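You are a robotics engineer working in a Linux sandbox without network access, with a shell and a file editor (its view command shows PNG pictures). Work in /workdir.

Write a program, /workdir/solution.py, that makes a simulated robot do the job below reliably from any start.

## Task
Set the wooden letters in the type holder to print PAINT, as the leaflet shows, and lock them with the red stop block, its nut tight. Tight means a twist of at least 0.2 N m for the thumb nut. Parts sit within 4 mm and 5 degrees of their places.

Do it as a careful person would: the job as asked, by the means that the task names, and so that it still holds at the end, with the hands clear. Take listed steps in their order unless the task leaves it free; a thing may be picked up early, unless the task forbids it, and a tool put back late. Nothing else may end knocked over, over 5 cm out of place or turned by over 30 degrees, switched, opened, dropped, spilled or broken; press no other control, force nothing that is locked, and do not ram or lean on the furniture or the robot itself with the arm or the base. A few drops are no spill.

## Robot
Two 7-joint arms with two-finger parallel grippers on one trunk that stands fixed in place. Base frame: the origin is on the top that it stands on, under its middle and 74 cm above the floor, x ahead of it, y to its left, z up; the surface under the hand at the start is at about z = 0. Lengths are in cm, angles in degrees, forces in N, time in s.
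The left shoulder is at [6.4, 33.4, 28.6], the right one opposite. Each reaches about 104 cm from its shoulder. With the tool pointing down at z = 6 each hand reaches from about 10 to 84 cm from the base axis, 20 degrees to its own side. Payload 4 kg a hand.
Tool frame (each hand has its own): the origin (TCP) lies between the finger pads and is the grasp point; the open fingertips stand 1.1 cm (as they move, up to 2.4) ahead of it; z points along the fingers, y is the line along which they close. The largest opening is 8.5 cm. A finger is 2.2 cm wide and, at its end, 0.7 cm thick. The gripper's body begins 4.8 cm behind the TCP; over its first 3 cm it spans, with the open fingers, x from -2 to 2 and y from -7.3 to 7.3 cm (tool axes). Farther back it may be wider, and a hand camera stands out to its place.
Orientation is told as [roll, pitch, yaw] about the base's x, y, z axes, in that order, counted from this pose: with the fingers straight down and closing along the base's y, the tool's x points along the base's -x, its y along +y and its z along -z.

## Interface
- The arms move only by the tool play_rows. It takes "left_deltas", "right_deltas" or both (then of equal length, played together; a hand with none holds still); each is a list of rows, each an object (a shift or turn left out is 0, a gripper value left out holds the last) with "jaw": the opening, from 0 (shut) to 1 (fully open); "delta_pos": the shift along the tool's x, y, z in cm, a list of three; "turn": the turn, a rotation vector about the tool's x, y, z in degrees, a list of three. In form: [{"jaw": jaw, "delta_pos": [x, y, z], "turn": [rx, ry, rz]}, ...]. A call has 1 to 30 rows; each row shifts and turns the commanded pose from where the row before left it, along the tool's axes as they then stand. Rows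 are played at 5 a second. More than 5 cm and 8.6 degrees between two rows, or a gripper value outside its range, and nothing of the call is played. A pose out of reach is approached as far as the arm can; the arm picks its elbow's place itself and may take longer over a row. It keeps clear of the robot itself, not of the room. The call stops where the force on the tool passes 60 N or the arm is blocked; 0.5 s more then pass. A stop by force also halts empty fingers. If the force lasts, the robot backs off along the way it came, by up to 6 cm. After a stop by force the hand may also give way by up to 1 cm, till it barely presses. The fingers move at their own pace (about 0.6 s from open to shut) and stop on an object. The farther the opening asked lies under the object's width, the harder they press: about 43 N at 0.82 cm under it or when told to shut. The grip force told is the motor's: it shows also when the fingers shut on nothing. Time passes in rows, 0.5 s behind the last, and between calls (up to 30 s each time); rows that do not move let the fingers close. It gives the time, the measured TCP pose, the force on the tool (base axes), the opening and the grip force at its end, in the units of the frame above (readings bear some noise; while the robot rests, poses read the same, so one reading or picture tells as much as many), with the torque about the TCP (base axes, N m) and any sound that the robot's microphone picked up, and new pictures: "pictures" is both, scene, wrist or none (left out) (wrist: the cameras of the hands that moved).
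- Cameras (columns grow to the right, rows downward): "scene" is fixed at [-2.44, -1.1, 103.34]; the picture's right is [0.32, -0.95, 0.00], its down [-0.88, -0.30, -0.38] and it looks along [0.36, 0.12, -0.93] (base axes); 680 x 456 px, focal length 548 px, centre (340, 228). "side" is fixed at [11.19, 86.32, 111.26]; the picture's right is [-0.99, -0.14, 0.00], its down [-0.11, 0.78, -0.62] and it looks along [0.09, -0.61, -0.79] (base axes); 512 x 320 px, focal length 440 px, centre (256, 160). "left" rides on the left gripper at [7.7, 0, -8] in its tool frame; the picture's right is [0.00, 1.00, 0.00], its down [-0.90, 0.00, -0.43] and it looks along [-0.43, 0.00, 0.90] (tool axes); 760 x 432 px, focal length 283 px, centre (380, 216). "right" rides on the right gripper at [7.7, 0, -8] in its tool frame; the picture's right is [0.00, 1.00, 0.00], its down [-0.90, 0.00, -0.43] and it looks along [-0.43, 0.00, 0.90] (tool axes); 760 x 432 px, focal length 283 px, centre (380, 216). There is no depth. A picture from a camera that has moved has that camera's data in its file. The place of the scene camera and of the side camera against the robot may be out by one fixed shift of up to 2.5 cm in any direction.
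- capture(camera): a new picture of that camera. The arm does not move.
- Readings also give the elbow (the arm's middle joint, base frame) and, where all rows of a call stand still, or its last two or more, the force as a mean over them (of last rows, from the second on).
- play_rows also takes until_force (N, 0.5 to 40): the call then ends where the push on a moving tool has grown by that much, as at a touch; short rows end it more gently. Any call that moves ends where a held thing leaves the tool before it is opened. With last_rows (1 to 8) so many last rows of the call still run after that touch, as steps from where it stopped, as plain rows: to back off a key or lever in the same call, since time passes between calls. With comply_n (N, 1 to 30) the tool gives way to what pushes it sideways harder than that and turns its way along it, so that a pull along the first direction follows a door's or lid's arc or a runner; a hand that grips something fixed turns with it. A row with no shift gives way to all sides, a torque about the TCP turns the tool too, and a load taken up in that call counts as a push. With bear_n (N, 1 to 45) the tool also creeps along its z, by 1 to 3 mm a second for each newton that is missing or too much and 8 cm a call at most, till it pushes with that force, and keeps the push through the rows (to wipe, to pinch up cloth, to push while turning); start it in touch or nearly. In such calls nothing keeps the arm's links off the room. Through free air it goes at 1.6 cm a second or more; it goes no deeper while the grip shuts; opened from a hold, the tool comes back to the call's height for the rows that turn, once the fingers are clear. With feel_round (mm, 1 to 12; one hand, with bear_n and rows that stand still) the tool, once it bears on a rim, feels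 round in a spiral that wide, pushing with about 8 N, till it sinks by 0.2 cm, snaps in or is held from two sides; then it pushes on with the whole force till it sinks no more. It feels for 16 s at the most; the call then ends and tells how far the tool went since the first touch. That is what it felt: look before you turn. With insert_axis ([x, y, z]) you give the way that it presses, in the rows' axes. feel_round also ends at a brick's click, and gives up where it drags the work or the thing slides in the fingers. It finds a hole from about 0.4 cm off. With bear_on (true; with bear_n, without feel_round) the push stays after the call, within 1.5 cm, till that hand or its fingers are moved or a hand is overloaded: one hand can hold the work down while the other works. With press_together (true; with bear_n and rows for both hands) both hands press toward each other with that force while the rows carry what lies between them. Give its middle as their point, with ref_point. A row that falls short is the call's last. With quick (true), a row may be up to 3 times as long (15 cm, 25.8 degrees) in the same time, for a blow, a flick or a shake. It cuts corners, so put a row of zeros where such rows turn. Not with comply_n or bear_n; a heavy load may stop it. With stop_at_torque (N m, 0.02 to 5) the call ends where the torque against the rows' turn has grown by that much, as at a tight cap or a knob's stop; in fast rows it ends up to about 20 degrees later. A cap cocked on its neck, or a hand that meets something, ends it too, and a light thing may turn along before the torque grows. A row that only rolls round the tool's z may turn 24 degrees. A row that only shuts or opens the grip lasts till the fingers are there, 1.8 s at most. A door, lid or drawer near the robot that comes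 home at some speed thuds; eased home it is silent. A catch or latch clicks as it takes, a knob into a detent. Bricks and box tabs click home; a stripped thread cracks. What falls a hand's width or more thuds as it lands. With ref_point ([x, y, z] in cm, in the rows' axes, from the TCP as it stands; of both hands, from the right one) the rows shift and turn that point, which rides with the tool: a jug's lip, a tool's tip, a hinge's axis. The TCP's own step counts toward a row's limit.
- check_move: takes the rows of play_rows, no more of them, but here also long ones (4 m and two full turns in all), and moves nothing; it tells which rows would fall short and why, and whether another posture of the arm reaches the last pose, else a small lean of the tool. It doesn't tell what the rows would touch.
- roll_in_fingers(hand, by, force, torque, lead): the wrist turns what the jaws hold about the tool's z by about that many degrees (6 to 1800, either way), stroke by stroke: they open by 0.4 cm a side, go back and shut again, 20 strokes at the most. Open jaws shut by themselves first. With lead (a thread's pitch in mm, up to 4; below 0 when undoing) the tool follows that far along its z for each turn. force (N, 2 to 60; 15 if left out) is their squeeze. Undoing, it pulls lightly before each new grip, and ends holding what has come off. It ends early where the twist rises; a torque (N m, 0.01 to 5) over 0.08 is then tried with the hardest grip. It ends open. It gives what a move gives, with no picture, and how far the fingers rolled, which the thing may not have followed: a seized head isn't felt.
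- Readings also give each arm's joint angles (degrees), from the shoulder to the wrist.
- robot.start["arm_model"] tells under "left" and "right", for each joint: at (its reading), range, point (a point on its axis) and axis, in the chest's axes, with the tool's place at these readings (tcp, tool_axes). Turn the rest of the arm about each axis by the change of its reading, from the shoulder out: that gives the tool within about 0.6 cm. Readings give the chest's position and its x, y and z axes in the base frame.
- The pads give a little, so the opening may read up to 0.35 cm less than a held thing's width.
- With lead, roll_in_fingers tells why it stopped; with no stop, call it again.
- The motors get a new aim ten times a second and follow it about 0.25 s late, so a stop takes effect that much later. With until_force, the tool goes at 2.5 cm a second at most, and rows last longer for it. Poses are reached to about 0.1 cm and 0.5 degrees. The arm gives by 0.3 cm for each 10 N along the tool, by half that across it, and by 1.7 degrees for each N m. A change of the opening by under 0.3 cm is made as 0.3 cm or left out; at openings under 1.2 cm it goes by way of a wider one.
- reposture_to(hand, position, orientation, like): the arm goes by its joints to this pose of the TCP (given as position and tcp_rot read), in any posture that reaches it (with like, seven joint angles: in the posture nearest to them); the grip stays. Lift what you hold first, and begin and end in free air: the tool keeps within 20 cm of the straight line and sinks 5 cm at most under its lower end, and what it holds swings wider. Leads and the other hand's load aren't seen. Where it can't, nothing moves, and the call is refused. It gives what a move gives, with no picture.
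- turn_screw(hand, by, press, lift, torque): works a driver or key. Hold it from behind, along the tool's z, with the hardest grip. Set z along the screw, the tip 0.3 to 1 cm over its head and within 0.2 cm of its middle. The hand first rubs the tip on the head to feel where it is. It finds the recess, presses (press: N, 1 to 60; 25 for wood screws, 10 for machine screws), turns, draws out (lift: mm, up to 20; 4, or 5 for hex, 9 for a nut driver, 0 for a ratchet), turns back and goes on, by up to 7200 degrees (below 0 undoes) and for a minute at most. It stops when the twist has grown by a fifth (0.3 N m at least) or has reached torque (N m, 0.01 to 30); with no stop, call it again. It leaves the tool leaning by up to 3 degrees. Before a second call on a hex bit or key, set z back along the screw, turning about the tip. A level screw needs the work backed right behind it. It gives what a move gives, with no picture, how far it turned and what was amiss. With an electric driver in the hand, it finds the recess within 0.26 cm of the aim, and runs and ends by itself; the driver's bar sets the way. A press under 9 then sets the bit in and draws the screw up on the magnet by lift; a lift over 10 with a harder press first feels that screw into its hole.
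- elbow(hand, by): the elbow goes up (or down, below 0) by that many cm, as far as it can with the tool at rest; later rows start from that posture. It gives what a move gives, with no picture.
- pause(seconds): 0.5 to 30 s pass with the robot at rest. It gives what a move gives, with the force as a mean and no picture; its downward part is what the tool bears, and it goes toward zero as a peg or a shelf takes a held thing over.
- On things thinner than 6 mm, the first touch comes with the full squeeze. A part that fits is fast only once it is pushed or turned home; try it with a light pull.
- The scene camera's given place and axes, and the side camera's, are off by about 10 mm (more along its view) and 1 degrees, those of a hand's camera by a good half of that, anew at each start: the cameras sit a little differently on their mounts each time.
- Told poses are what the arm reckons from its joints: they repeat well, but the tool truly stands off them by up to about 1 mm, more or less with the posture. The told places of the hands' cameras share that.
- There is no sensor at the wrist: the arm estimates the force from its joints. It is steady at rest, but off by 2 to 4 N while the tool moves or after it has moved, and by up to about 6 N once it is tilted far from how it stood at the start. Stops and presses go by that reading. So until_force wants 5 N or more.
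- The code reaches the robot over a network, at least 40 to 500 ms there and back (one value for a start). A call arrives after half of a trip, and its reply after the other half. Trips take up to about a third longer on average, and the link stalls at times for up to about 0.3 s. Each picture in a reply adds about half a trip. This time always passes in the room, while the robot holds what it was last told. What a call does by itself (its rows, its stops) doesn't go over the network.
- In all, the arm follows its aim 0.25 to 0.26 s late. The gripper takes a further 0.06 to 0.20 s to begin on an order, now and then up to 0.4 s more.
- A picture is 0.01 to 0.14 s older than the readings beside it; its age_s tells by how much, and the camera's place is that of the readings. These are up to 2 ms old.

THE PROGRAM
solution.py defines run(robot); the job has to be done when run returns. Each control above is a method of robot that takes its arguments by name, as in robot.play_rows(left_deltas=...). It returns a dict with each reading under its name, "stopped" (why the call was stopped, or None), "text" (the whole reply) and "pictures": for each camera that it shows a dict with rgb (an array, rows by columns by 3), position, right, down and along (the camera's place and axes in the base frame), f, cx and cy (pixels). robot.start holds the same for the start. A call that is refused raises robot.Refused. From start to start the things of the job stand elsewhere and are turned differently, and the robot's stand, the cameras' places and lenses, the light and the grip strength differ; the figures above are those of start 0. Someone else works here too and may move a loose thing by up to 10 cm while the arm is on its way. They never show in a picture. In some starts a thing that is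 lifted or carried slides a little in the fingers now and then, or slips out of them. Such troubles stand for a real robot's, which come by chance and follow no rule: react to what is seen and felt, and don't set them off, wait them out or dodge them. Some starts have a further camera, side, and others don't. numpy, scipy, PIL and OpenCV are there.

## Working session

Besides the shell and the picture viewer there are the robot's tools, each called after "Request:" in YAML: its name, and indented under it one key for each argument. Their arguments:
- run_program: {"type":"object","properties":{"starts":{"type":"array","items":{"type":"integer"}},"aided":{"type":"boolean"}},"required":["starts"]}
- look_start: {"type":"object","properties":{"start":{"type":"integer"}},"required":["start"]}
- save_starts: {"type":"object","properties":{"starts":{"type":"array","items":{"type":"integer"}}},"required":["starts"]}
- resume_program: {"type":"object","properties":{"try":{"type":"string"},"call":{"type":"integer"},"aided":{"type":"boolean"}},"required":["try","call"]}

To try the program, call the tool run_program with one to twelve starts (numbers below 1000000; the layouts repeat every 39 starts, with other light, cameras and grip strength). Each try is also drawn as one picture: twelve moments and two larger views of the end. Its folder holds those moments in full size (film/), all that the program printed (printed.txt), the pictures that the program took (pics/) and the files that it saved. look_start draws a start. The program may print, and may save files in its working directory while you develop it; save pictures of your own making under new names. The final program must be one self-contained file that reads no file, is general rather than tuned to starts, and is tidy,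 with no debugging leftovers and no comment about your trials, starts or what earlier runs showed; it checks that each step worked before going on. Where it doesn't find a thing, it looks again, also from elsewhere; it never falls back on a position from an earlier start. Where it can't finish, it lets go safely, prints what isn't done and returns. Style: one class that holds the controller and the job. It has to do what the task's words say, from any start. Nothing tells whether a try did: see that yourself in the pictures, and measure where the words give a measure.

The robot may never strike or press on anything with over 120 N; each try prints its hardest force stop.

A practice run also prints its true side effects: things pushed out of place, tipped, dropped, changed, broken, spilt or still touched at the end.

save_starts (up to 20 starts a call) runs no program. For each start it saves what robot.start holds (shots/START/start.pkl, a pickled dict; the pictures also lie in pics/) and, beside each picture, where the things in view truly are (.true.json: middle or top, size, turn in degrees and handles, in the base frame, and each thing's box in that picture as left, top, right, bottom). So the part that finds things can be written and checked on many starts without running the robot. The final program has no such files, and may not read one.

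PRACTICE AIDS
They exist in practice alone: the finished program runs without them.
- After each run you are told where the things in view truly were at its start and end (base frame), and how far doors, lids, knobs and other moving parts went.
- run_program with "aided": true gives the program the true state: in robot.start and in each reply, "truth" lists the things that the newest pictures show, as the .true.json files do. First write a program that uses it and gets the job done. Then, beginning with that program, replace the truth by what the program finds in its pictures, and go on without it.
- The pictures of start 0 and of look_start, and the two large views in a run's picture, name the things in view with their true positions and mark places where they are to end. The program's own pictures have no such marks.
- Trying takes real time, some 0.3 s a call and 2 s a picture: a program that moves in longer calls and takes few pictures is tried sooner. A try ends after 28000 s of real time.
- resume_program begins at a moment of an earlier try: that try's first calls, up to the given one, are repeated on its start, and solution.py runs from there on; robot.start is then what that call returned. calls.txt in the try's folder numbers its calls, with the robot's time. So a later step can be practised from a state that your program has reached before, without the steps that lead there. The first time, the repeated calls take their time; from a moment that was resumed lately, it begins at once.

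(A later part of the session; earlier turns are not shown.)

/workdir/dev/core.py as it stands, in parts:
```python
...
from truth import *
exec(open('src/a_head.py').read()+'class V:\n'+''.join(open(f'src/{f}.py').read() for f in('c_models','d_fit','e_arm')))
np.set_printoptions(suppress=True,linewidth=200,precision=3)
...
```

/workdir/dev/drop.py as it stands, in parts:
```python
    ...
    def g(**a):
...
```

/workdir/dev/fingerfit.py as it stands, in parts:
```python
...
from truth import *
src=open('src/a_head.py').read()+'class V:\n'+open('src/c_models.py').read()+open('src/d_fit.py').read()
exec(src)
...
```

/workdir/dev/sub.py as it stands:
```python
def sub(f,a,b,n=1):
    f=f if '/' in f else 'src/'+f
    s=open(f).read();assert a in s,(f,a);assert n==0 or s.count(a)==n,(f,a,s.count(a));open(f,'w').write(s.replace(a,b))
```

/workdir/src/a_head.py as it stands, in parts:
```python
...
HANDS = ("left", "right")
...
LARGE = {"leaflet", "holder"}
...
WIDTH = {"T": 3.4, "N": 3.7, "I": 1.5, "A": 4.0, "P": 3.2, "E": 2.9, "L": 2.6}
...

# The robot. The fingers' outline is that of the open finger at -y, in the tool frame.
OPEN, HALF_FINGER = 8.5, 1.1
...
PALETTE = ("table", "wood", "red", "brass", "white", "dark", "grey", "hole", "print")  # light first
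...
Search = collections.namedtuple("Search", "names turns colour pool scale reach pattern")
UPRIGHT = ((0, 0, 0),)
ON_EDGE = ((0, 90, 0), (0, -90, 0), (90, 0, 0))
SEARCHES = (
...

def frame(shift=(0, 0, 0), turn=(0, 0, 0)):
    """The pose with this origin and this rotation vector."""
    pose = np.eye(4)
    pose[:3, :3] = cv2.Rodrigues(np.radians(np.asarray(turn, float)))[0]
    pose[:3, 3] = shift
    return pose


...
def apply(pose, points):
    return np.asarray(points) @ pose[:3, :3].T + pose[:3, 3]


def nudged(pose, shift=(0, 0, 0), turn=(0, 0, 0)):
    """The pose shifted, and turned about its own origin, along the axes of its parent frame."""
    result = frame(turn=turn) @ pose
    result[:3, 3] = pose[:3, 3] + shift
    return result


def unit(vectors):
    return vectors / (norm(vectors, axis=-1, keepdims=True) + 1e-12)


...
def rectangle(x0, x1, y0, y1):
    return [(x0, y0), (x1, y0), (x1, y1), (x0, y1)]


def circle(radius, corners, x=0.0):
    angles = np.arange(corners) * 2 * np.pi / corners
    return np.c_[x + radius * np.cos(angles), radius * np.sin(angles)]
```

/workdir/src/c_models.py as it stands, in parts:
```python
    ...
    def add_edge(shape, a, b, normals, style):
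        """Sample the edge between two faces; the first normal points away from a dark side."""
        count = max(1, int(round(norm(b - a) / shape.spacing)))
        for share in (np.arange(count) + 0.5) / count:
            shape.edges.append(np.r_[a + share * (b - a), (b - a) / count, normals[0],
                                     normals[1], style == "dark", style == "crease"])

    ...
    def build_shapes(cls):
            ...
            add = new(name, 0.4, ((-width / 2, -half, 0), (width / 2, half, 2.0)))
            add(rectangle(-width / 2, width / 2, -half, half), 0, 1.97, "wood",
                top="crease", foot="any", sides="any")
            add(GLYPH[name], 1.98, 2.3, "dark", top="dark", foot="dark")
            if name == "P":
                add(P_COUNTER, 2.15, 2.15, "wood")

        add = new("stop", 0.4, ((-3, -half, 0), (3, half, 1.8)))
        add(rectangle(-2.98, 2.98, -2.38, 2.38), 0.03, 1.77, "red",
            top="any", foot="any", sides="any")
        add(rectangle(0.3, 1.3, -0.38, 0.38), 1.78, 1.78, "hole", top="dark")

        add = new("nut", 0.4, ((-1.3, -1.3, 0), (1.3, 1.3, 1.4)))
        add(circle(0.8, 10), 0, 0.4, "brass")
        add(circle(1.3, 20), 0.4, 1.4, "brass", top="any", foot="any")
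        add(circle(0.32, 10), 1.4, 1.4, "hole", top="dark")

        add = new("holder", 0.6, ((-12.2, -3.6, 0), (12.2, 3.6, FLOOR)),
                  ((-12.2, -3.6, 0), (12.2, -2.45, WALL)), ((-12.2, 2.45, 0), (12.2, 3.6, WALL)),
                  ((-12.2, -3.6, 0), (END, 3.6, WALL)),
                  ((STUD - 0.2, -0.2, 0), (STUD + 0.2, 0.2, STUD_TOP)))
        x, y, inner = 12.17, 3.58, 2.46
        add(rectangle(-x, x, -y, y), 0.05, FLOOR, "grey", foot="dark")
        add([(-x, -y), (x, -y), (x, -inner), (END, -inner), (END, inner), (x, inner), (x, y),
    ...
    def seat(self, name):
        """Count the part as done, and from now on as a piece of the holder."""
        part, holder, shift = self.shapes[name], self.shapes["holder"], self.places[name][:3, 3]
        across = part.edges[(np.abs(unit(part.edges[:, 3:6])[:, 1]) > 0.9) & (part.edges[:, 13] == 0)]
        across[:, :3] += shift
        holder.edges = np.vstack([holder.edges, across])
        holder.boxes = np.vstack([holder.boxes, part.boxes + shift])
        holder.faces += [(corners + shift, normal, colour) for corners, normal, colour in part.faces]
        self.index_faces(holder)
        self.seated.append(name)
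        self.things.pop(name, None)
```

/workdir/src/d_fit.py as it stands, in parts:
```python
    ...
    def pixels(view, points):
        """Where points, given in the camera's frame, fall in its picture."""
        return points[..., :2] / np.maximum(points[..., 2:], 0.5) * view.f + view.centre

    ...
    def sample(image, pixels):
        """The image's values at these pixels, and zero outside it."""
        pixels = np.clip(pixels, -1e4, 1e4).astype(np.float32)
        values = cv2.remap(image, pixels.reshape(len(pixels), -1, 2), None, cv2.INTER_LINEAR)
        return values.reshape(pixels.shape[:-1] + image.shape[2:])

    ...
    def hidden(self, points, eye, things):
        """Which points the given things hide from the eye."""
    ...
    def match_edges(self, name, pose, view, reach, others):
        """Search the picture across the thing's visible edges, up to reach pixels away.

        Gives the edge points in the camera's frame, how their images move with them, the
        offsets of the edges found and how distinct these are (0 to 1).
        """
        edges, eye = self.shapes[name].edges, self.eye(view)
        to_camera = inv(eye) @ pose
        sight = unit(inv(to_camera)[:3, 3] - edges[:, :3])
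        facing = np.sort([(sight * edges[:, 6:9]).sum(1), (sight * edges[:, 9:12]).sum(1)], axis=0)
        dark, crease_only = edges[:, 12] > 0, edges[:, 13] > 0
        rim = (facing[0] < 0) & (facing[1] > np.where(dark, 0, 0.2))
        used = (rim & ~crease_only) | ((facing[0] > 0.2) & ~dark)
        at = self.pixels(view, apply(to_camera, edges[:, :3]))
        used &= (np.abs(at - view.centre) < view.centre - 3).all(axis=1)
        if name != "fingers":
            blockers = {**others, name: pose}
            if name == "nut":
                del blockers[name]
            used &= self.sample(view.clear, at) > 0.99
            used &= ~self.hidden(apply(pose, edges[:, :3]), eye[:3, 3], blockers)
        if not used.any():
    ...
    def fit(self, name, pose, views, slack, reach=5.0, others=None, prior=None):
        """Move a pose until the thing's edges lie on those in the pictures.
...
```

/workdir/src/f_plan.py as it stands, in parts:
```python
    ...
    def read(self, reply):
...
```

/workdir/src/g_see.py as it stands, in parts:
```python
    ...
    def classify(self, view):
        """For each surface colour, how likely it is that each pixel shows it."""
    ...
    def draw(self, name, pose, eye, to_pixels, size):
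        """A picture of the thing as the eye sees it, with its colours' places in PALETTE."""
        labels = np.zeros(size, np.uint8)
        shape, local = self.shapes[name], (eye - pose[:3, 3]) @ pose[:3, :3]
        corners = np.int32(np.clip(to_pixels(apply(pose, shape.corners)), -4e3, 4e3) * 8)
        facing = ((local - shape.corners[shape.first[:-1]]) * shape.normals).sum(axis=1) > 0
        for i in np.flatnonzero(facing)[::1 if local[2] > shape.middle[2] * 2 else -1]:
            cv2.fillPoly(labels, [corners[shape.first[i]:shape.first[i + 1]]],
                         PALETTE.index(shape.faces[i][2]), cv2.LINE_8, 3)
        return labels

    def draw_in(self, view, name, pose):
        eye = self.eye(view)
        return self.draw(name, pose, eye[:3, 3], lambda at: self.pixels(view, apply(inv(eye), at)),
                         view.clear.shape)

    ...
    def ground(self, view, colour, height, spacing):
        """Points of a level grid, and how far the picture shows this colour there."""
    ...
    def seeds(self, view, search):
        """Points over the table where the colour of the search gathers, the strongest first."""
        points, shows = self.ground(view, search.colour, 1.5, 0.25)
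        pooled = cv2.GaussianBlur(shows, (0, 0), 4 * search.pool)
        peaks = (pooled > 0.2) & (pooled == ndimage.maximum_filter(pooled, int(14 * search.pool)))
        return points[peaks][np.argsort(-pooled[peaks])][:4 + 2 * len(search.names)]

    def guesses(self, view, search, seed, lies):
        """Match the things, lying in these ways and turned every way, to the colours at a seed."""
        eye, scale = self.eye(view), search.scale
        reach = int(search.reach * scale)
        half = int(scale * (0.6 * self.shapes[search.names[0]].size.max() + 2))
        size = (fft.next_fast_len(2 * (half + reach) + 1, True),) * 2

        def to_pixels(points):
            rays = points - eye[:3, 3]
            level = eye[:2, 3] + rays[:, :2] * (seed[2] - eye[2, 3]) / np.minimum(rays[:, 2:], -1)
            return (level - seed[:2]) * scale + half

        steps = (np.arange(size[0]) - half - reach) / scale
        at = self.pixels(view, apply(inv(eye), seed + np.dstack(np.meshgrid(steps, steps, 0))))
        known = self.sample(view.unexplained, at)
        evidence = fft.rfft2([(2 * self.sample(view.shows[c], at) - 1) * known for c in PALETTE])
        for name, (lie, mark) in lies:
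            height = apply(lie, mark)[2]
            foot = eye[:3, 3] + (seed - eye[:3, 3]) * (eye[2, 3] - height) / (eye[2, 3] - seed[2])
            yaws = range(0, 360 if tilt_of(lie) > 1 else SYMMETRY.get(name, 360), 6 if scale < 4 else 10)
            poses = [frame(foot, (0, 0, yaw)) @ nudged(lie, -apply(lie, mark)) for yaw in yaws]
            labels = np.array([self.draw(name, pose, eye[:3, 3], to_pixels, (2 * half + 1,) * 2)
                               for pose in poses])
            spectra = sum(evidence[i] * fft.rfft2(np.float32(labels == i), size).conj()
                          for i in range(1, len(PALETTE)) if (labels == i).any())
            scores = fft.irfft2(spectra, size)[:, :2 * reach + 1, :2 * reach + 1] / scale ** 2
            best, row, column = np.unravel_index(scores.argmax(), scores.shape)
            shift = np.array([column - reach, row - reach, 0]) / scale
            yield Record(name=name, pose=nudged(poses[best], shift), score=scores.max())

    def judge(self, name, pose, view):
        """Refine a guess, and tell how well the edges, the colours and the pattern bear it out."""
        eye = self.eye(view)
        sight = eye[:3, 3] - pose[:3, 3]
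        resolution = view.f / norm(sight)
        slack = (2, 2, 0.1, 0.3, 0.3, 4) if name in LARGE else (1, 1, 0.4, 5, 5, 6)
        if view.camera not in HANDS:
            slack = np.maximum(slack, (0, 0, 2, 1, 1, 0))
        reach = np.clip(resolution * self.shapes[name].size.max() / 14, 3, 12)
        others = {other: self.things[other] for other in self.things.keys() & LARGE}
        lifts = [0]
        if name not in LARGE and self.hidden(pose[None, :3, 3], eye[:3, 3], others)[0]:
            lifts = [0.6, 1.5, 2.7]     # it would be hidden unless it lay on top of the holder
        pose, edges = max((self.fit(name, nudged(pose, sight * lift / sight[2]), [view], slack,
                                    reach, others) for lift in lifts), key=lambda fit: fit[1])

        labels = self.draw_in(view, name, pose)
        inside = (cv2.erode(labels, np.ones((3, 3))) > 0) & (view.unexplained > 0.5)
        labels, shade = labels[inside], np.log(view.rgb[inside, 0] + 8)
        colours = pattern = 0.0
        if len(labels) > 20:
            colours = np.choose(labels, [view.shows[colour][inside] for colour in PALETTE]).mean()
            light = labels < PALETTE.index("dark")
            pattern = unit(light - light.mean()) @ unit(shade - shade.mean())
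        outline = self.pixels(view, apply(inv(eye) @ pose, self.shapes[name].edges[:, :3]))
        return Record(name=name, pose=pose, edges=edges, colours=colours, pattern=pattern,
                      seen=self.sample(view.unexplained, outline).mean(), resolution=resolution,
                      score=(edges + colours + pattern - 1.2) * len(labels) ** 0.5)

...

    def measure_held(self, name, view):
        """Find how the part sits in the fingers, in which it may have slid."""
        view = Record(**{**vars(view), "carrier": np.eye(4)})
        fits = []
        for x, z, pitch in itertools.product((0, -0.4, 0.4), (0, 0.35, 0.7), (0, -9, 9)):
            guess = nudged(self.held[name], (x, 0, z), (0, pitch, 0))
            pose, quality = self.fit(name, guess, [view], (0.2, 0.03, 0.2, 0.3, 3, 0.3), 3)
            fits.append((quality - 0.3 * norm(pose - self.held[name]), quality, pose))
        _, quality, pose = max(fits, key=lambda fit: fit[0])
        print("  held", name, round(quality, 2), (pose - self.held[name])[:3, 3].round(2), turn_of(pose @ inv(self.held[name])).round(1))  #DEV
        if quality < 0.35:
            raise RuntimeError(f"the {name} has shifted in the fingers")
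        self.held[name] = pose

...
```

View /workdir/tmp/a.png

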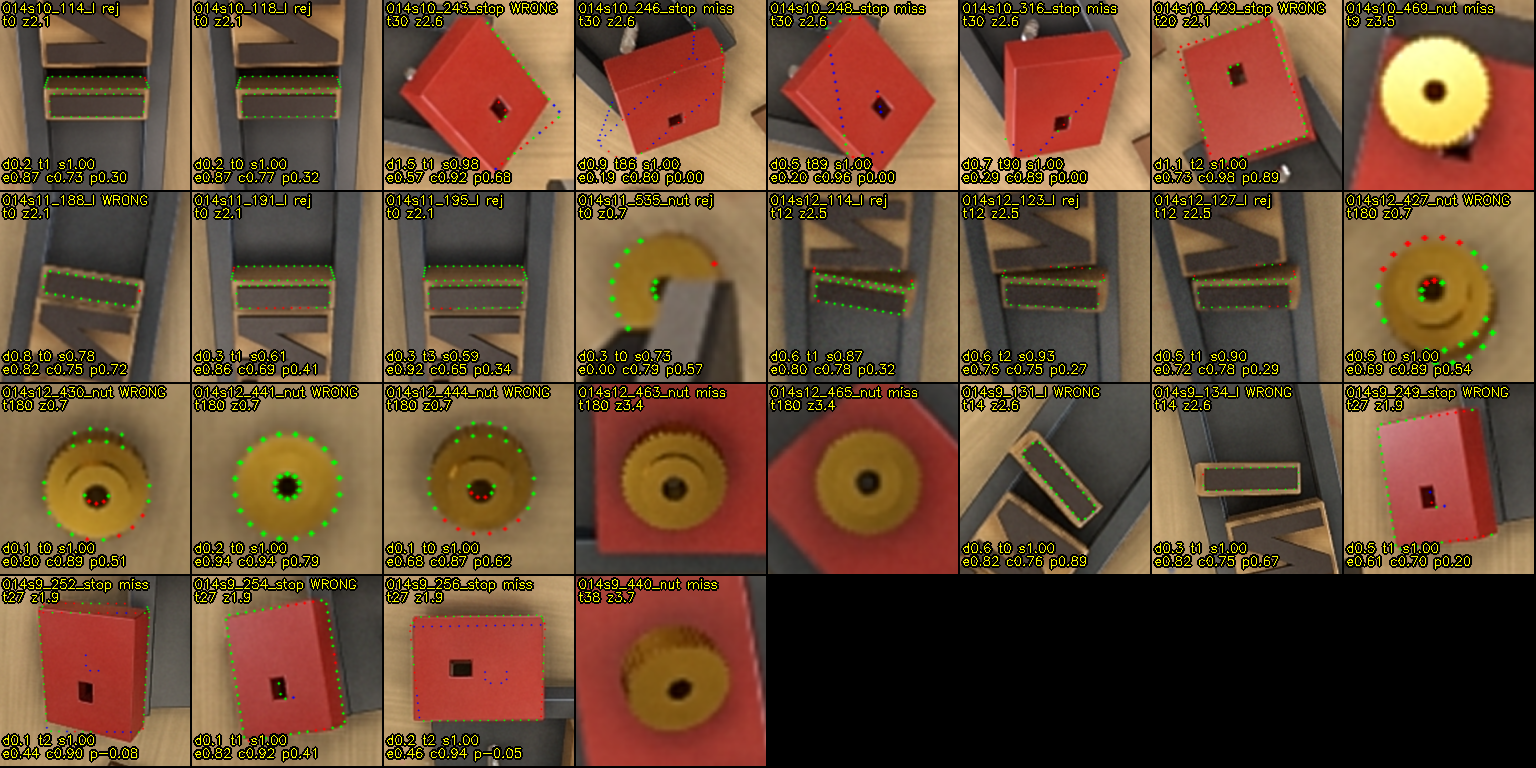

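```bash
cd /workdir; python - <<'E'
exec(open('dev/sub.py').read())
sub('c_models.py','''normals[1], style == "dark", style == "crease"])''','''normals[1], STYLES.index(style)])''')
sub('c_models.py','(part.edges[:, 13] == 0)','(part.edges[:, 12] != STYLES.index("crease"))')
sub('a_head.py','# The robot. The fingers','''# Edges to fit to: any, those that count only between two visible faces, the outlines of dark
# things, and the rims of holes.
STYLES = ("any", "crease", "dark", "hole")

# The robot. The fingers''')
sub('c_models.py','''        add(rectangle(-2.98, 2.98, -2.38, 2.38), 0.03''','''        slot = rectangle(0.3, 1.3, -0.38, 0.38)
        add(slot, 0.02, 0.03, "hole", foot="hole")
        add(rectangle(-2.98, 2.98, -2.38, 2.38), 0.03''')
sub('c_models.py','add(rectangle(0.3, 1.3, -0.38, 0.38), 1.78, 1.78, "hole", top="dark")','add(slot, 1.78, 1.78, "hole", top="hole")')
sub('c_models.py','''        add(circle(0.8, 10), 0, 0.4, "brass")''','''        add(circle(0.32, 10), 0, 0.01, "hole", foot="hole")
        add(circle(0.8, 10), 0, 0.4, "brass")''')
sub('c_models.py','1.4, 1.4, "hole", top="dark")','1.4, 1.4, "hole", top="hole")')
sub('d_fit.py','''        facing = np.sort([(sight * edges[:, 6:9]).sum(1), (sight * edges[:, 9:12]).sum(1)], axis=0)
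        dark, crease_only = edges[:, 12] > 0, edges[:, 13] > 0
        rim = (facing[0] < 0) & (facing[1] > np.where(dark, 0, 0.2))
        used = (rim & ~crease_only) | ((facing[0] > 0.2) & ~dark)
''','''        facing = (sight * edges[:, 6:9]).sum(axis=1), (sight * edges[:, 9:12]).sum(axis=1)
        least, most = np.sort(facing, axis=0)
        used = np.choose(edges[:, 12].astype(int), [(least > 0.2) | ((least < 0) & (most > 0.2)),
                                                    least > 0.2, least * most < 0, facing[1] > 0.3])
        dark = edges[:, 12] >= STYLES.index("dark")
''')
s=open('src/a_head.py').read()
a=s.index('ON_EDGE =');b=s.index('def frame(')
s=s[:a]+'''LEANING = ((24, 0, 0), (-24, 0, 0), (0, 24, 0), (0, -24, 0))
ON_EDGE = ((0, 90, 0), (0, -90, 0), (90, 0, 0))
SEARCHES = (
    Search(("leaflet",), UPRIGHT, "red", 1.0, 2, 3, 0.35),
    Search(("holder",), UPRIGHT, "print", 2.5, 2, 12, 0.1),
    Search(("stop",), UPRIGHT, "red", 1.2, 4, 2.5, 0.1),
    Search(tuple(WIDTH), UPRIGHT, "dark", 0.9, 5, 2, 0.4),
    Search(("nut",), UPRIGHT, "brass", 0.8, 6, 1, 0.1),
    Search(("stop",), LEANING + ON_EDGE, "red", 1.2, 4, 2.5, -1),
    Search(("nut",), ((0, 35, 0), (0, 90, 0), (0, 150, 0), (0, 180, 0)), "brass", 0.8, 6, 1, -1),
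    Search(tuple(WIDTH), LEANING, "dark", 0.9, 5, 2, 0.4),
    Search(tuple(WIDTH), (*ON_EDGE, (-90, 0, 0), (0, 180, 0)), "block", 0.9, 5, 2, -1),
)


'''+s[b:]
open('src/a_head.py','w').write(s)

s=open('src/g_see.py').read()
a=s.index('    def judge(');b=s.index('    def measure_held(')
s=s[:a]+'''    def judge(self, name, guess, view):
        """Refine a guess, and tell how well the edges, the colours and the pattern bear it out."""
        eye = self.eye(view)
        sight = eye[:3, 3] - guess[:3, 3]
        resolution = view.f / norm(sight)
        lean = 6 if abs(guess[2, 2]) > 0.99 else 12
        slack = (2, 2, 0.1, 0.3, 0.3, 4) if name in LARGE else (1, 1, 0.5, lean, lean, 6)
        if view.camera not in HANDS:
            slack = np.maximum(slack, (0, 0, 2, 1, 1, 0))
        reach = np.clip(resolution * self.shapes[name].size.max() / 14, 3, 12)
        others = {other: self.things[other] for other in self.things.keys() & LARGE}
        lifts = [0]
        if name not in LARGE and self.hidden(guess[None, :3, 3] * (1, 1, 0), eye[:3, 3], others)[0]:
            lifts = [0, 0.7, 1.5, 2.7]      # it may lie on the holder or on what is in it
        pose, edges = max((self.fit(name, nudged(guess, sight * lift / sight[2]), [view], slack,
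                                    reach, others) for lift in lifts), key=lambda fit: fit[1])

        drawing = self.draw_in(view, name, pose)
        inside = (cv2.erode(drawing[..., 0], np.ones((3, 3))) > 0) & (view.clear > 0.5)
        labels, bright = drawing[inside].T
        colours = pattern = 0.0
        if bright.sum() > 20:
            colours = np.choose(labels, [view.shows[colour][inside] for colour in PALETTE]).mean()
            light = labels[bright > 0] < PALETTE.index("dark")
            shade = np.log(view.rgb[inside, 0] + 8)[bright > 0]
            pattern = unit(light - light.mean()) @ unit(shade - shade.mean())
        outline = self.pixels(view, apply(inv(eye) @ pose, self.shapes[name].edges[:, :3]))
        return Record(name=name, pose=pose, inside=inside, resolution=resolution, edges=edges,
                      colours=colours, pattern=pattern, seen=self.sample(view.clear, outline).mean(),
                      score=(edges + colours + pattern - 1.1) * len(labels) ** 0.5)

    def sightings(self, view, search, names):
        """What the picture bears out at the seeds of the search, the surest first."""
        lies = [(name, lie) for name in names for lie in self.lies(name, search.turns)]
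        results = []
        for seed in self.seeds(view, search):
            guesses = sorted(self.guesses(view, search, seed, lies), key=lambda g: -g.score)
            for guess in guesses[:4]:
                if guess.score > max(0.5, 0.6 * guesses[0].score):
                    results += [self.judge(guess.name, guess.pose @ frame(turn=(0, 0, yaw)), view)
                                for yaw in (0, 180)[:1 + (guess.name in ("holder", "stop"))]]
        for r in results: r.toppled = search.turns != UPRIGHT; r.taken = False; view.log.append(r)  #DEV
        return [result for result in sorted(results, key=lambda result: -result.score)
                if min(result.edges, result.colours) > 0.55 and result.pattern > search.pattern
                and result.seen > (0.3 if result.name == "leaflet" else 0.7)]

    def claim(self, view, name, pose):
        """How strongly the thing accounts for each pixel; only the holder may have things on it."""
        labels = self.draw_in(view, name, pose)[..., 0]
        if name == "holder":
            return np.choose(labels, [0, *(view.shows[colour] for colour in PALETTE[1:])])
        return 2.5 * (labels > 0)

    def note(self, sighting, firm):
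        """Keep a firm sighting unless a sharper one is at hand, and any other as a hint."""
        name = sighting.name
        if firm and (name not in self.things or sighting.resolution > min(8, self.sharpness[name])):
            self.things[name], self.sharpness[name] = sighting.pose, sighting.resolution
        self.hints[name] = sighting.pose[:3, 3]

    def spot(self, view, wanted=None):
        """Note the things and the free spots in the picture; the wanted one may have toppled."""
        view.shows = self.classify(view)
        claims = {name: self.claim(view, name, self.tool[self.hand] @ pose)
                  for name, pose in self.held.items()}
        scores = {}
        view.log = []  #DEV
        for search in SEARCHES:
            upright = search.turns == UPRIGHT
            names = [name for name in search.names
                     if name not in [*self.seated, *self.held] and (upright or name == wanted)]
            if not names:
                continue
            claimed = sum(claims[name] for name in claims if name not in names)
            view.unexplained = np.float32(view.clear * np.maximum(0, 1 - claimed))
            for sighting in self.sightings(view, search, names):
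                name = sighting.name
                rivalry = sum(claims[rival][sighting.inside].mean() for rival in claims.keys() - {name})
                if sighting.score > 1.05 * scores.get(name, 0) and sighting.colours > rivalry + 0.15:
                    scores[name], claims[name] = sighting.score, self.claim(view, name, sighting.pose)
                    for r in view.log: r.taken = r is sighting if r.name == name else r.taken  #DEV
                    self.note(sighting, name == "leaflet" or (
                        view.camera in HANDS and (upright or sighting.resolution > 8)))
            for name in LARGE.intersection(names, self.things) - claims.keys():
                claims[name] = self.claim(view, name, self.things[name])
        if view.camera in HANDS:
            points, table = self.ground(view, "table", 0, 1)
            free = cv2.erode(cv2.blur(table, (3, 3)), np.ones((7, 7))) > 0.6
            self.bare.update(map(tuple, points[::2, ::2][free[::2, ::2]]))

'''+s[b:]
open('src/g_see.py','w').write(s)
sub('g_see.py','''        """A picture of the thing as the eye sees it, with its colours' places in PALETTE."""
        labels = np.zeros(size, np.uint8)''','''        """The thing as the eye sees it: each pixel's place in PALETTE, and if it is well lit."""
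        labels = np.zeros((*size, 2), np.uint8)''')
sub('g_see.py','''            cv2.fillPoly(labels, [corners[shape.first[i]:shape.first[i + 1]]],
                         PALETTE.index(shape.faces[i][2]), cv2.LINE_8, 3)''','''            _, normal, colour = shape.faces[i]
            cv2.fillPoly(labels, [corners[shape.first[i]:shape.first[i + 1]]],
                         (PALETTE.index(colour), int(pose[2, :3] @ normal > 0.45 or colour == "white")),
                         cv2.LINE_8, 3)''')
sub('g_see.py','''                               for pose in poses])''','''                               for pose in poses])[..., 0]''')
E
time python dev/want.py
```

```text
Counter({'ok': 95, 'WRONG': 12, 'miss': 1}) dt 1.9895860018611116 4.436043392
real	1m58.823s
user	3m39.796s
sys	0m0.622s
```

```bash
cd /workdir && wc -l src/*.py dev/*.py && cat dev/build.sh
```

```text
   169 src/a_head.py
    38 src/b_init.py
   107 src/c_models.py
   129 src/d_fit.py
   115 src/e_arm.py
   151 src/f_plan.py
   272 src/g_see.py
   383 src/h_job.py
    43 dev/ba0.py
    39 dev/base.py
    41 dev/col.py
    15 dev/core.py
    51 dev/det.py
    23 dev/drop.py
    75 dev/fingerfit.py
    10 dev/heldv.py
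    20 dev/leaf.py
    16 dev/maps.py
    51 dev/meas.py
    17 dev/mont.py
    39 dev/off.py
     9 dev/post.py
    13 dev/q.py
   114 dev/shapefit.py
    11 dev/sheet.py
    15 dev/show.py
     9 dev/stat.py
     3 dev/sub.py
    11 dev/t1.py
    44 dev/tail.py
     7 dev/truth.py
    34 dev/want.py
  2074 total
#!/bin/bash
# usage: build.sh dev|true|final
cd /workdir
if [ $1 = final ]; then cat src/[a-z]_*.py | grep -v '#DEV' > solution.py
else cat src/[a-z]_*.py > solution.py; echo "TRUE_SPOT=$([ $1 = true ] && echo True || echo False)" >> solution.py; cat dev/tail.py $2 >> solution.py; fi
python -m py_compile solution.py && wc -l solution.py
```

View /workdir/tmp/a.png

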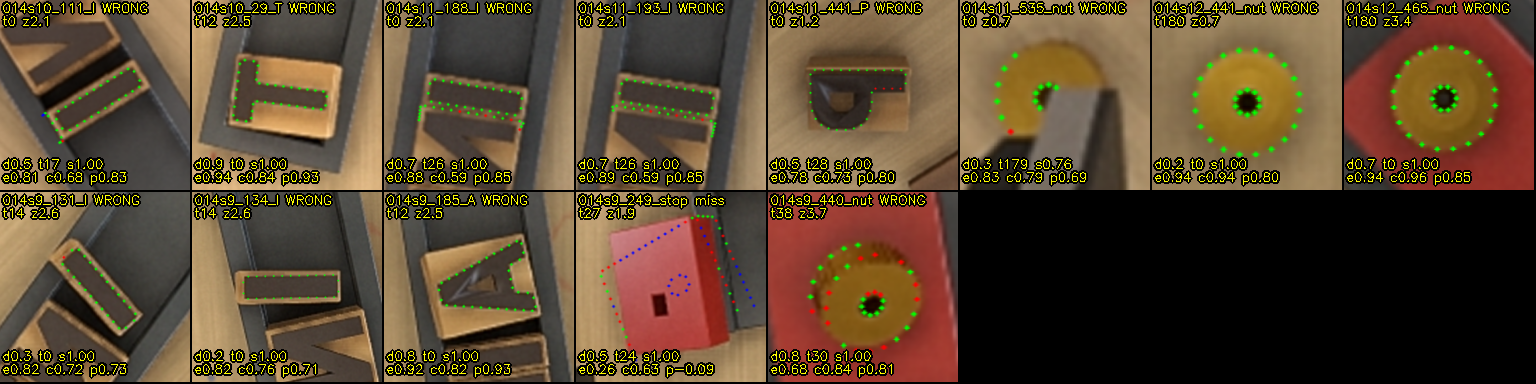

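```bash
cd /workdir && cat src/a_head.py src/b_init.py src/c_models.py
```

```text
"""Set the letters T, N, I, A, P in the type holder and lock them with stop block and nut.

Lengths are in cm and angles in degrees. A pose is a 4 x 4 matrix, in the base frame unless
it is said otherwise. The holder's x axis runs along its channel, toward the open end.
"""
import collections
import contextlib
import functools
import itertools
from types import SimpleNamespace as Record

import cv2
import numpy as np
from numpy.linalg import inv, norm
from scipy import fft, ndimage
from scipy.spatial.distance import cdist
from scipy.spatial.transform import Rotation

HANDS = ("left", "right")
ORDER = ("T", "N", "I", "A", "P", "stop", "nut")
LARGE = {"leaflet", "holder"}

# The handling.
TIGHT = 0.2         # the least twist for the nut, in N m
ATTEMPTS = 12       # how often a part is tackled at the most
STANDOFF = 9.0      # how far from its grip a hand stops to look
CARRY = 4.5         # how high over its goal a part is carried
JAW_PLAY = 0.9      # how much wider than a part the jaws open around it
ENTRY = {"letter": (0.6, 0, 0), "stop": (0.22, 0, 0), "nut": (0, 0, 0.6)}   # off their places

# The parts.
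FLOOR, WALL, END, STUD, STUD_TOP = 0.9, 1.8, -11.0, 8.8, 3.4
DEPTH = 4.8
WIDTH = {"T": 3.4, "N": 3.7, "I": 1.5, "A": 4.0, "P": 3.2, "E": 2.9, "L": 2.6}
GLYPH = {
    "T": [(-1.44, 2.15), (-1.44, 1.3), (-.43, 1.3), (-.43, -2.15), (.43, -2.15), (.43, 1.3),
          (1.44, 1.3), (1.44, 2.15)],
    "N": [(-1.6, 2.15), (-1.6, -2.15), (-.7, -2.15), (.77, .45), (.77, -2.15), (1.6, -2.15),
          (1.6, 2.15), (.7, 2.15), (-.77, -.45), (-.77, 2.15)],
    "I": [(-.5, 2.15), (-.5, -2.15), (.5, -2.15), (.5, 2.15)],
    "A": [(-.49, 2.15), (-1.75, -2.15), (-.88, -2.15), (-.62, -1.28), (.62, -1.28),
          (.88, -2.15), (1.75, -2.15), (.49, 2.15)],
    "P": [(1.36, 2.14), (-.3, 2.14), (-1.02, 1.83), (-1.33, 1.18), (-1.33, .36), (-1.04, -.3),
          (-.3, -.61), (.56, -.61), (.56, -2.15), (1.36, -2.15)],
    "E": [(-1.2, 2.15), (-1.2, 1.3), (.37, 1.3), (.37, .43), (-.91, .43), (-.91, -.38),
          (.37, -.38), (.37, -1.3), (-1.2, -1.3), (-1.2, -2.15), (1.2, -2.15), (1.2, 2.15)],
    "L": [(.24, 2.15), (.24, -1.3), (-1.05, -1.3), (-1.05, -2.15), (1.05, -2.15), (1.05, 2.15)],
}
P_COUNTER = [(.5, 1.3), (-.2, 1.3), (-.52, .97), (-.52, .55), (-.2, .22), (.5, .22)]
SYMMETRY = {"N": 180, "I": 180, "nut": 90}
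LEAFLET_TO_WALL = 24.0
PRINTS = [
    ("print", [(0.9, 1.85), (19.3, 1.85), (19.3, 7.25), (0.9, 7.25)]),
    ("red", [(13.9, 2.7), (18.3, 2.7), (18.3, 6.3), (13.9, 6.3)]),
    ("print", [(-16.1, 8.65), (-17.7, 5.1), (-3.9, 1.15), (-2.4, 4.7)]),
    ("red", [(-6.8, 5.7), (-7.7, 3.5), (-4.1, 2.5), (-3.4, 4.9)]),
    ("print", [(-18.8, 23.9), (-19.7, 21.8), (-11.3, 19.4), (-10.5, 21.6)]),
    ("red", [(4.1, 15.2), (3.2, 12.9), (6.3, 12.0), (7.0, 14.3)]),
]

# Edges to fit to: any, those that count only between two visible faces, the outlines of dark
# things, and the rims of holes.
STYLES = ("any", "crease", "dark", "hole")

# The robot. The fingers' outline is that of the open finger at -y, in the tool frame.
OPEN, HALF_FINGER = 8.5, 1.1
FINGER_OUTLINE = [
    ((1.169, -4.831, 0.684), (1.157, -4.22, 0.673), (0.79, 0.03, 0.61)),
    ((0.535, -4.154, 0.883), (-0.745, -4.156, 0.841), (-0.02, 0.91, 0.42)),
    ((-0.852, -4.155, 0.694), (-0.863, -4.151, -2.244), (-0.44, 0.9, 0.0)),
    ((0.88, -5.458, -2.265), (0.875, -5.456, -0.153), (0.63, -0.78, 0.0)),
    ((1.356, -5.304, -3.109), (1.356, -5.093, -2.929), (0.75, -0.43, 0.51)),
    ((0.868, -6.513, -3.42), (0.867, -5.928, -3.206), (0.69, -0.25, 0.68)),
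    ((1.361, -6.763, -3.56), (1.361, -6.503, -3.552), (0.59, -0.03, 0.81)),
    ((1.359, -7.114, -3.828), (1.359, -6.914, -3.583), (0.79, -0.48, 0.39)),
    ((1.377, -7.059, -5.172), (1.379, -7.192, -4.115), (0.73, -0.68, -0.09)),
    ((1.796, -2.945, -4.889), (1.804, -2.397, -5.528), (-0.04, 0.76, 0.65)),
]
POST = np.array([(0, 0, 2, 5.4), (0, 0, 7, 5.4), (5, 0, 11, 3.2), (-9, 0, 11, 5)]
                + [(-0.3 * z, 0, 11 + z, 3) for z in range(0, 80, 4)])

# Surface colours as mixtures: weight, mean and spread of (log red, log red/green, log green/blue)
# in a picture that is balanced so that the table top has TABLE_RGB.
TABLE_RGB = np.array([180.0, 145.0, 98.0])
BLURRED_GLYPH = (0.25, (4.68, .25, .33), (.16, .04, .06))
COLOURS = {
    "table": [(6, (5.24, .2, .37), (.13, .02, .03)), (1, (4.95, .22, .39), (.22, .025, .035))],
    "board": [(2, (4.9, .35, .41), (.14, .022, .03)), (.4, (4.55, .38, .44), (.22, .03, .04))],
    "block": [(1, (5.1, .3, .48), (.18, .03, .05)), (1, (4.7, .36, .57), (.25, .04, .06)),
              BLURRED_GLYPH],
    "dark": [(1, (4.28, .18, .17), (.22, .045, .06)), (.4, (3.85, .33, .38), (.3, .07, .11)),
             BLURRED_GLYPH],
    "grey": [(1, (4.33, .04, .08), (.22, .03, .03)), (.5, (3.9, .06, .11), (.4, .06, .08))],
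    "red": [(1, (5.1, .95, .21), (.18, .17, .07)), (.5, (4.6, 1.1, .37), (.3, .2, .1))],
    "brass": [(1, (4.95, .36, 1.05), (.3, .08, .17)), (.4, (5.45, .16, .65), (.12, .08, .15))],
    "white": [(1, (5.35, .08, .12), (.2, .035, .04))],
}

PALETTE = ("table", "wood", "red", "brass", "white", "dark", "grey", "hole", "print")  # light first

# How things are looked for: their names, the turns by which they may lie, the colour that gives
# them away and over how many cm it is pooled, the pixels per cm of the search, how far it goes
# from such a patch, and how well the pattern of light and dark must match.
Search = collections.namedtuple("Search", "names turns colour pool scale reach pattern")
UPRIGHT = ((0, 0, 0),)
LEANING = ((24, 0, 0), (-24, 0, 0), (0, 24, 0), (0, -24, 0))
ON_EDGE = ((0, 90, 0), (0, -90, 0), (90, 0, 0))
SEARCHES = (
    Search(("leaflet",), UPRIGHT, "red", 1.0, 2, 3, 0.35),
    Search(("holder",), UPRIGHT, "print", 2.5, 2, 12, 0.1),
    Search(("stop",), UPRIGHT, "red", 1.2, 4, 2.5, 0.1),
    Search(tuple(WIDTH), UPRIGHT, "dark", 0.9, 5, 2, 0.4),
    Search(("nut",), UPRIGHT, "brass", 0.8, 6, 1, 0.1),
    Search(("stop",), LEANING + ON_EDGE, "red", 1.2, 4, 2.5, -1),
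    Search(("nut",), ((0, 35, 0), (0, 90, 0), (0, 150, 0), (0, 180, 0)), "brass", 0.8, 6, 1, -1),
    Search(tuple(WIDTH), LEANING, "dark", 0.9, 5, 2, 0.4),
    Search(tuple(WIDTH), (*ON_EDGE, (-90, 0, 0), (0, 180, 0)), "block", 0.9, 5, 2, -1),
)


def frame(shift=(0, 0, 0), turn=(0, 0, 0)):
    """The pose with this origin and this rotation vector."""
    pose = np.eye(4)
    pose[:3, :3] = cv2.Rodrigues(np.radians(np.asarray(turn, float)))[0]
    pose[:3, 3] = shift
    return pose


def turn_of(pose):
    return Rotation.from_matrix(pose[..., :3, :3]).as_rotvec(degrees=True)


def apply(pose, points):
    return np.asarray(points) @ pose[:3, :3].T + pose[:3, 3]


def nudged(pose, shift=(0, 0, 0), turn=(0, 0, 0)):
    """The pose shifted, and turned about its own origin, along the axes of its parent frame."""
    result = frame(turn=turn) @ pose
    result[:3, 3] = pose[:3, 3] + shift
    return result


def unit(vectors):
    return vectors / (norm(vectors, axis=-1, keepdims=True) + 1e-12)


def tilt_of(pose):
    return np.degrees(np.arccos(np.clip(pose[2, 2], -1, 1)))


def levelled(pose):
    return frame(pose[:3, 3], (0, 0, np.degrees(np.arctan2(pose[1, 0], pose[0, 0]))))


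def alike(poses, pose, angle=18):
    miss = inv(pose) @ poses
    return (norm(miss[..., :3, 3], axis=-1) < 3) & (norm(turn_of(miss), axis=-1) < angle)


def rectangle(x0, x1, y0, y1):
    return [(x0, y0), (x1, y0), (x1, y1), (x0, y1)]


def circle(radius, corners, x=0.0):
    angles = np.arange(corners) * 2 * np.pi / corners
    return np.c_[x + radius * np.cos(angles), radius * np.sin(angles)]


class Typesetter:
    """Sees the parts, plans and makes the arms' moves, and does the job.

    One hand works at a time while the other rests. A step that fails raises RuntimeError.
    """

    def __init__(self, robot):
        start = robot.start
        chest = frame(start["chest position"])
        chest[:3, :3] = np.array(start["chest axes"]).T
        self.robot = robot
        self.shapes = self.build_shapes()
        self.arms = {hand: self.arm_from(start["arm_model"][hand], chest) for hand in HANDS}
        self.tool, self.joints, self.opening = {}, {}, {}
        self.read(start)
        self.hand = HANDS[0]
        self.rest = dict(self.joints)

        self.fixed_cameras = [camera for camera in start["pictures"] if camera not in HANDS]
        self.told_mount = {camera: np.eye(4) for camera in self.fixed_cameras}
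        self.mount, self.table_samples = {}, {}
        self.calibrated = dict.fromkeys(HANDS, False)
        self.finger_views = {hand: [] for hand in HANDS}

        self.things = {}        # the poses of the things whose whereabouts are known
        self.sharpness = {}     # with how many pixels per cm these were seen
        self.hints = {}         # where to look first for the others
        self.held = {}          # the part in the working hand, with its pose in the tool frame
        self.plan = None        # how the present part is to be handled
        self.seated = []        # the parts that are done
        self.bare = set()       # spots where the table top was seen to be free
        self.tried = {hand: [] for hand in HANDS}       # grips that have led to a setback

        self.places, reach = {"nut": frame((STUD, 0, FLOOR + self.shapes["stop"].size[2]))}, END
        for name in ORDER[:-1]:
            reach += self.shapes[name].size[0]
            self.places[name] = frame((reach - self.shapes[name].size[0] / 2, 0, FLOOR))

    # ---------------------------------------------------------------- shapes

    @staticmethod
    def add_edge(shape, a, b, normals, style):
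        """Sample the edge between two faces; the first normal points away from a dark side."""
        count = max(1, int(round(norm(b - a) / shape.spacing)))
        for share in (np.arange(count) + 0.5) / count:
            shape.edges.append(np.r_[a + share * (b - a), (b - a) / count, normals[0],
                                     normals[1], STYLES.index(style)])

    @classmethod
    def add_prism(cls, shape, outline, low, high, colour, top=None, foot=None, sides=None):
        """Add an upright prism; top, foot and sides give the style of the edges to fit to."""
        up = np.array([0.0, 0.0, 1.0])
        ring = np.c_[outline, np.zeros(len(outline))]
        ahead = np.roll(ring, -1, axis=0)
        outward = unit(np.cross(ahead - ring, up))
        for a, b, normal, before in zip(ring, ahead, outward, np.roll(outward, 1, axis=0)):
            wall = np.array([a + low * up, b + low * up, b + high * up, a + high * up])
            if colour and high > low:
                shape.faces.append((wall, normal, colour))
            for style, i, j, other in ((top, 3, 2, up), (foot, 0, 1, -up), (sides, 0, 3, before)):
                if style:
                    cls.add_edge(shape, wall[i], wall[j], (normal, other), style)
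        if colour:
            shape.faces.append((ring + high * up, up, colour))
            if high > low:
                shape.faces.append((ring + low * up, -up, colour))

    @classmethod
    def build_shapes(cls):
        """Faces to draw, edges to fit and boxes to keep clear of, for everything in the job."""
        shapes = {}

        def new(name, spacing, *boxes):
            shapes[name] = Record(spacing=spacing, boxes=np.array(boxes, float), faces=[], edges=[])
            return lambda *args, **styles: cls.add_prism(shapes[name], *args, **styles)

        half = DEPTH / 2
        for name, width in WIDTH.items():
            add = new(name, 0.4, ((-width / 2, -half, 0), (width / 2, half, 2.0)))
            add(rectangle(-width / 2, width / 2, -half, half), 0, 1.97, "wood",
                top="crease", foot="any", sides="any")
            add(GLYPH[name], 1.98, 2.3, "dark", top="dark", foot="dark")
            if name == "P":
                add(P_COUNTER, 2.15, 2.15, "wood")

        add = new("stop", 0.4, ((-3, -half, 0), (3, half, 1.8)))
        slot = rectangle(0.3, 1.3, -0.38, 0.38)
        add(slot, 0.02, 0.03, "hole", foot="hole")
        add(rectangle(-2.98, 2.98, -2.38, 2.38), 0.03, 1.77, "red",
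            top="any", foot="any", sides="any")
        add(slot, 1.78, 1.78, "hole", top="hole")

        add = new("nut", 0.4, ((-1.3, -1.3, 0), (1.3, 1.3, 1.4)))
        add(circle(0.32, 10), 0, 0.01, "hole", foot="hole")
        add(circle(0.8, 10), 0, 0.4, "brass")
        add(circle(1.3, 20), 0.4, 1.4, "brass", top="any", foot="any")
        add(circle(0.32, 10), 1.4, 1.4, "hole", top="hole")

        add = new("holder", 0.6, ((-12.2, -3.6, 0), (12.2, 3.6, FLOOR)),
                  ((-12.2, -3.6, 0), (12.2, -2.45, WALL)), ((-12.2, 2.45, 0), (12.2, 3.6, WALL)),
                  ((-12.2, -3.6, 0), (END, 3.6, WALL)),
                  ((STUD - 0.2, -0.2, 0), (STUD + 0.2, 0.2, STUD_TOP)))
        x, y, inner = 12.17, 3.58, 2.46
        add(rectangle(-x, x, -y, y), 0.05, FLOOR, "grey", foot="dark")
        add([(-x, -y), (x, -y), (x, -inner), (END, -inner), (END, inner), (x, inner), (x, y),
             (-x, y)], FLOOR, WALL - 0.03, "grey", top="any")
        add(circle(0.3, 8, STUD), FLOOR, STUD_TOP, "white")

        add = new("leaflet", 1.5, ((-21, 0, -12), (21, 29.7, 0)))
        add(rectangle(-21, 21, 0, 29.7), 0, 0, "white", top="any")
        for colour, outline in PRINTS:
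            add(outline, 0, 0, colour, top="dark" if colour == "print" else None)

        new("fingers", 0.25)
        for (a, b, normal), side in itertools.product(np.array(FINGER_OUTLINE), (1, -1)):
            mirror = np.array([1, side, 1])
            cls.add_edge(shapes["fingers"], a * mirror, b * mirror,
                         (normal * mirror, -normal * mirror), "dark")

        for shape in shapes.values():
            shape.edges = np.array(shape.edges)
            if shape.faces:
                cls.index_faces(shape)
                shape.middle = shape.boxes[0].mean(axis=0)
                shape.size = shape.boxes[0, 1] - shape.boxes[0, 0]
        return shapes

    @staticmethod
    def index_faces(shape):
        shape.corners = np.vstack([face[0] for face in shape.faces])
        shape.first = np.cumsum([0] + [len(face[0]) for face in shape.faces])
        shape.normals = np.array([face[1] for face in shape.faces])

    def seat(self, name):
        """Count the part as done, and from now on as a piece of the holder."""
        part, holder, shift = self.shapes[name], self.shapes["holder"], self.places[name][:3, 3]
        across = part.edges[(np.abs(unit(part.edges[:, 3:6])[:, 1]) > 0.9) & (part.edges[:, 12] != STYLES.index("crease"))]
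        across[:, :3] += shift
        holder.edges = np.vstack([holder.edges, across])
        holder.boxes = np.vstack([holder.boxes, part.boxes + shift])
        holder.faces += [(corners + shift, normal, colour) for corners, normal, colour in part.faces]
        self.index_faces(holder)
        self.seated.append(name)
        self.things.pop(name, None)
```

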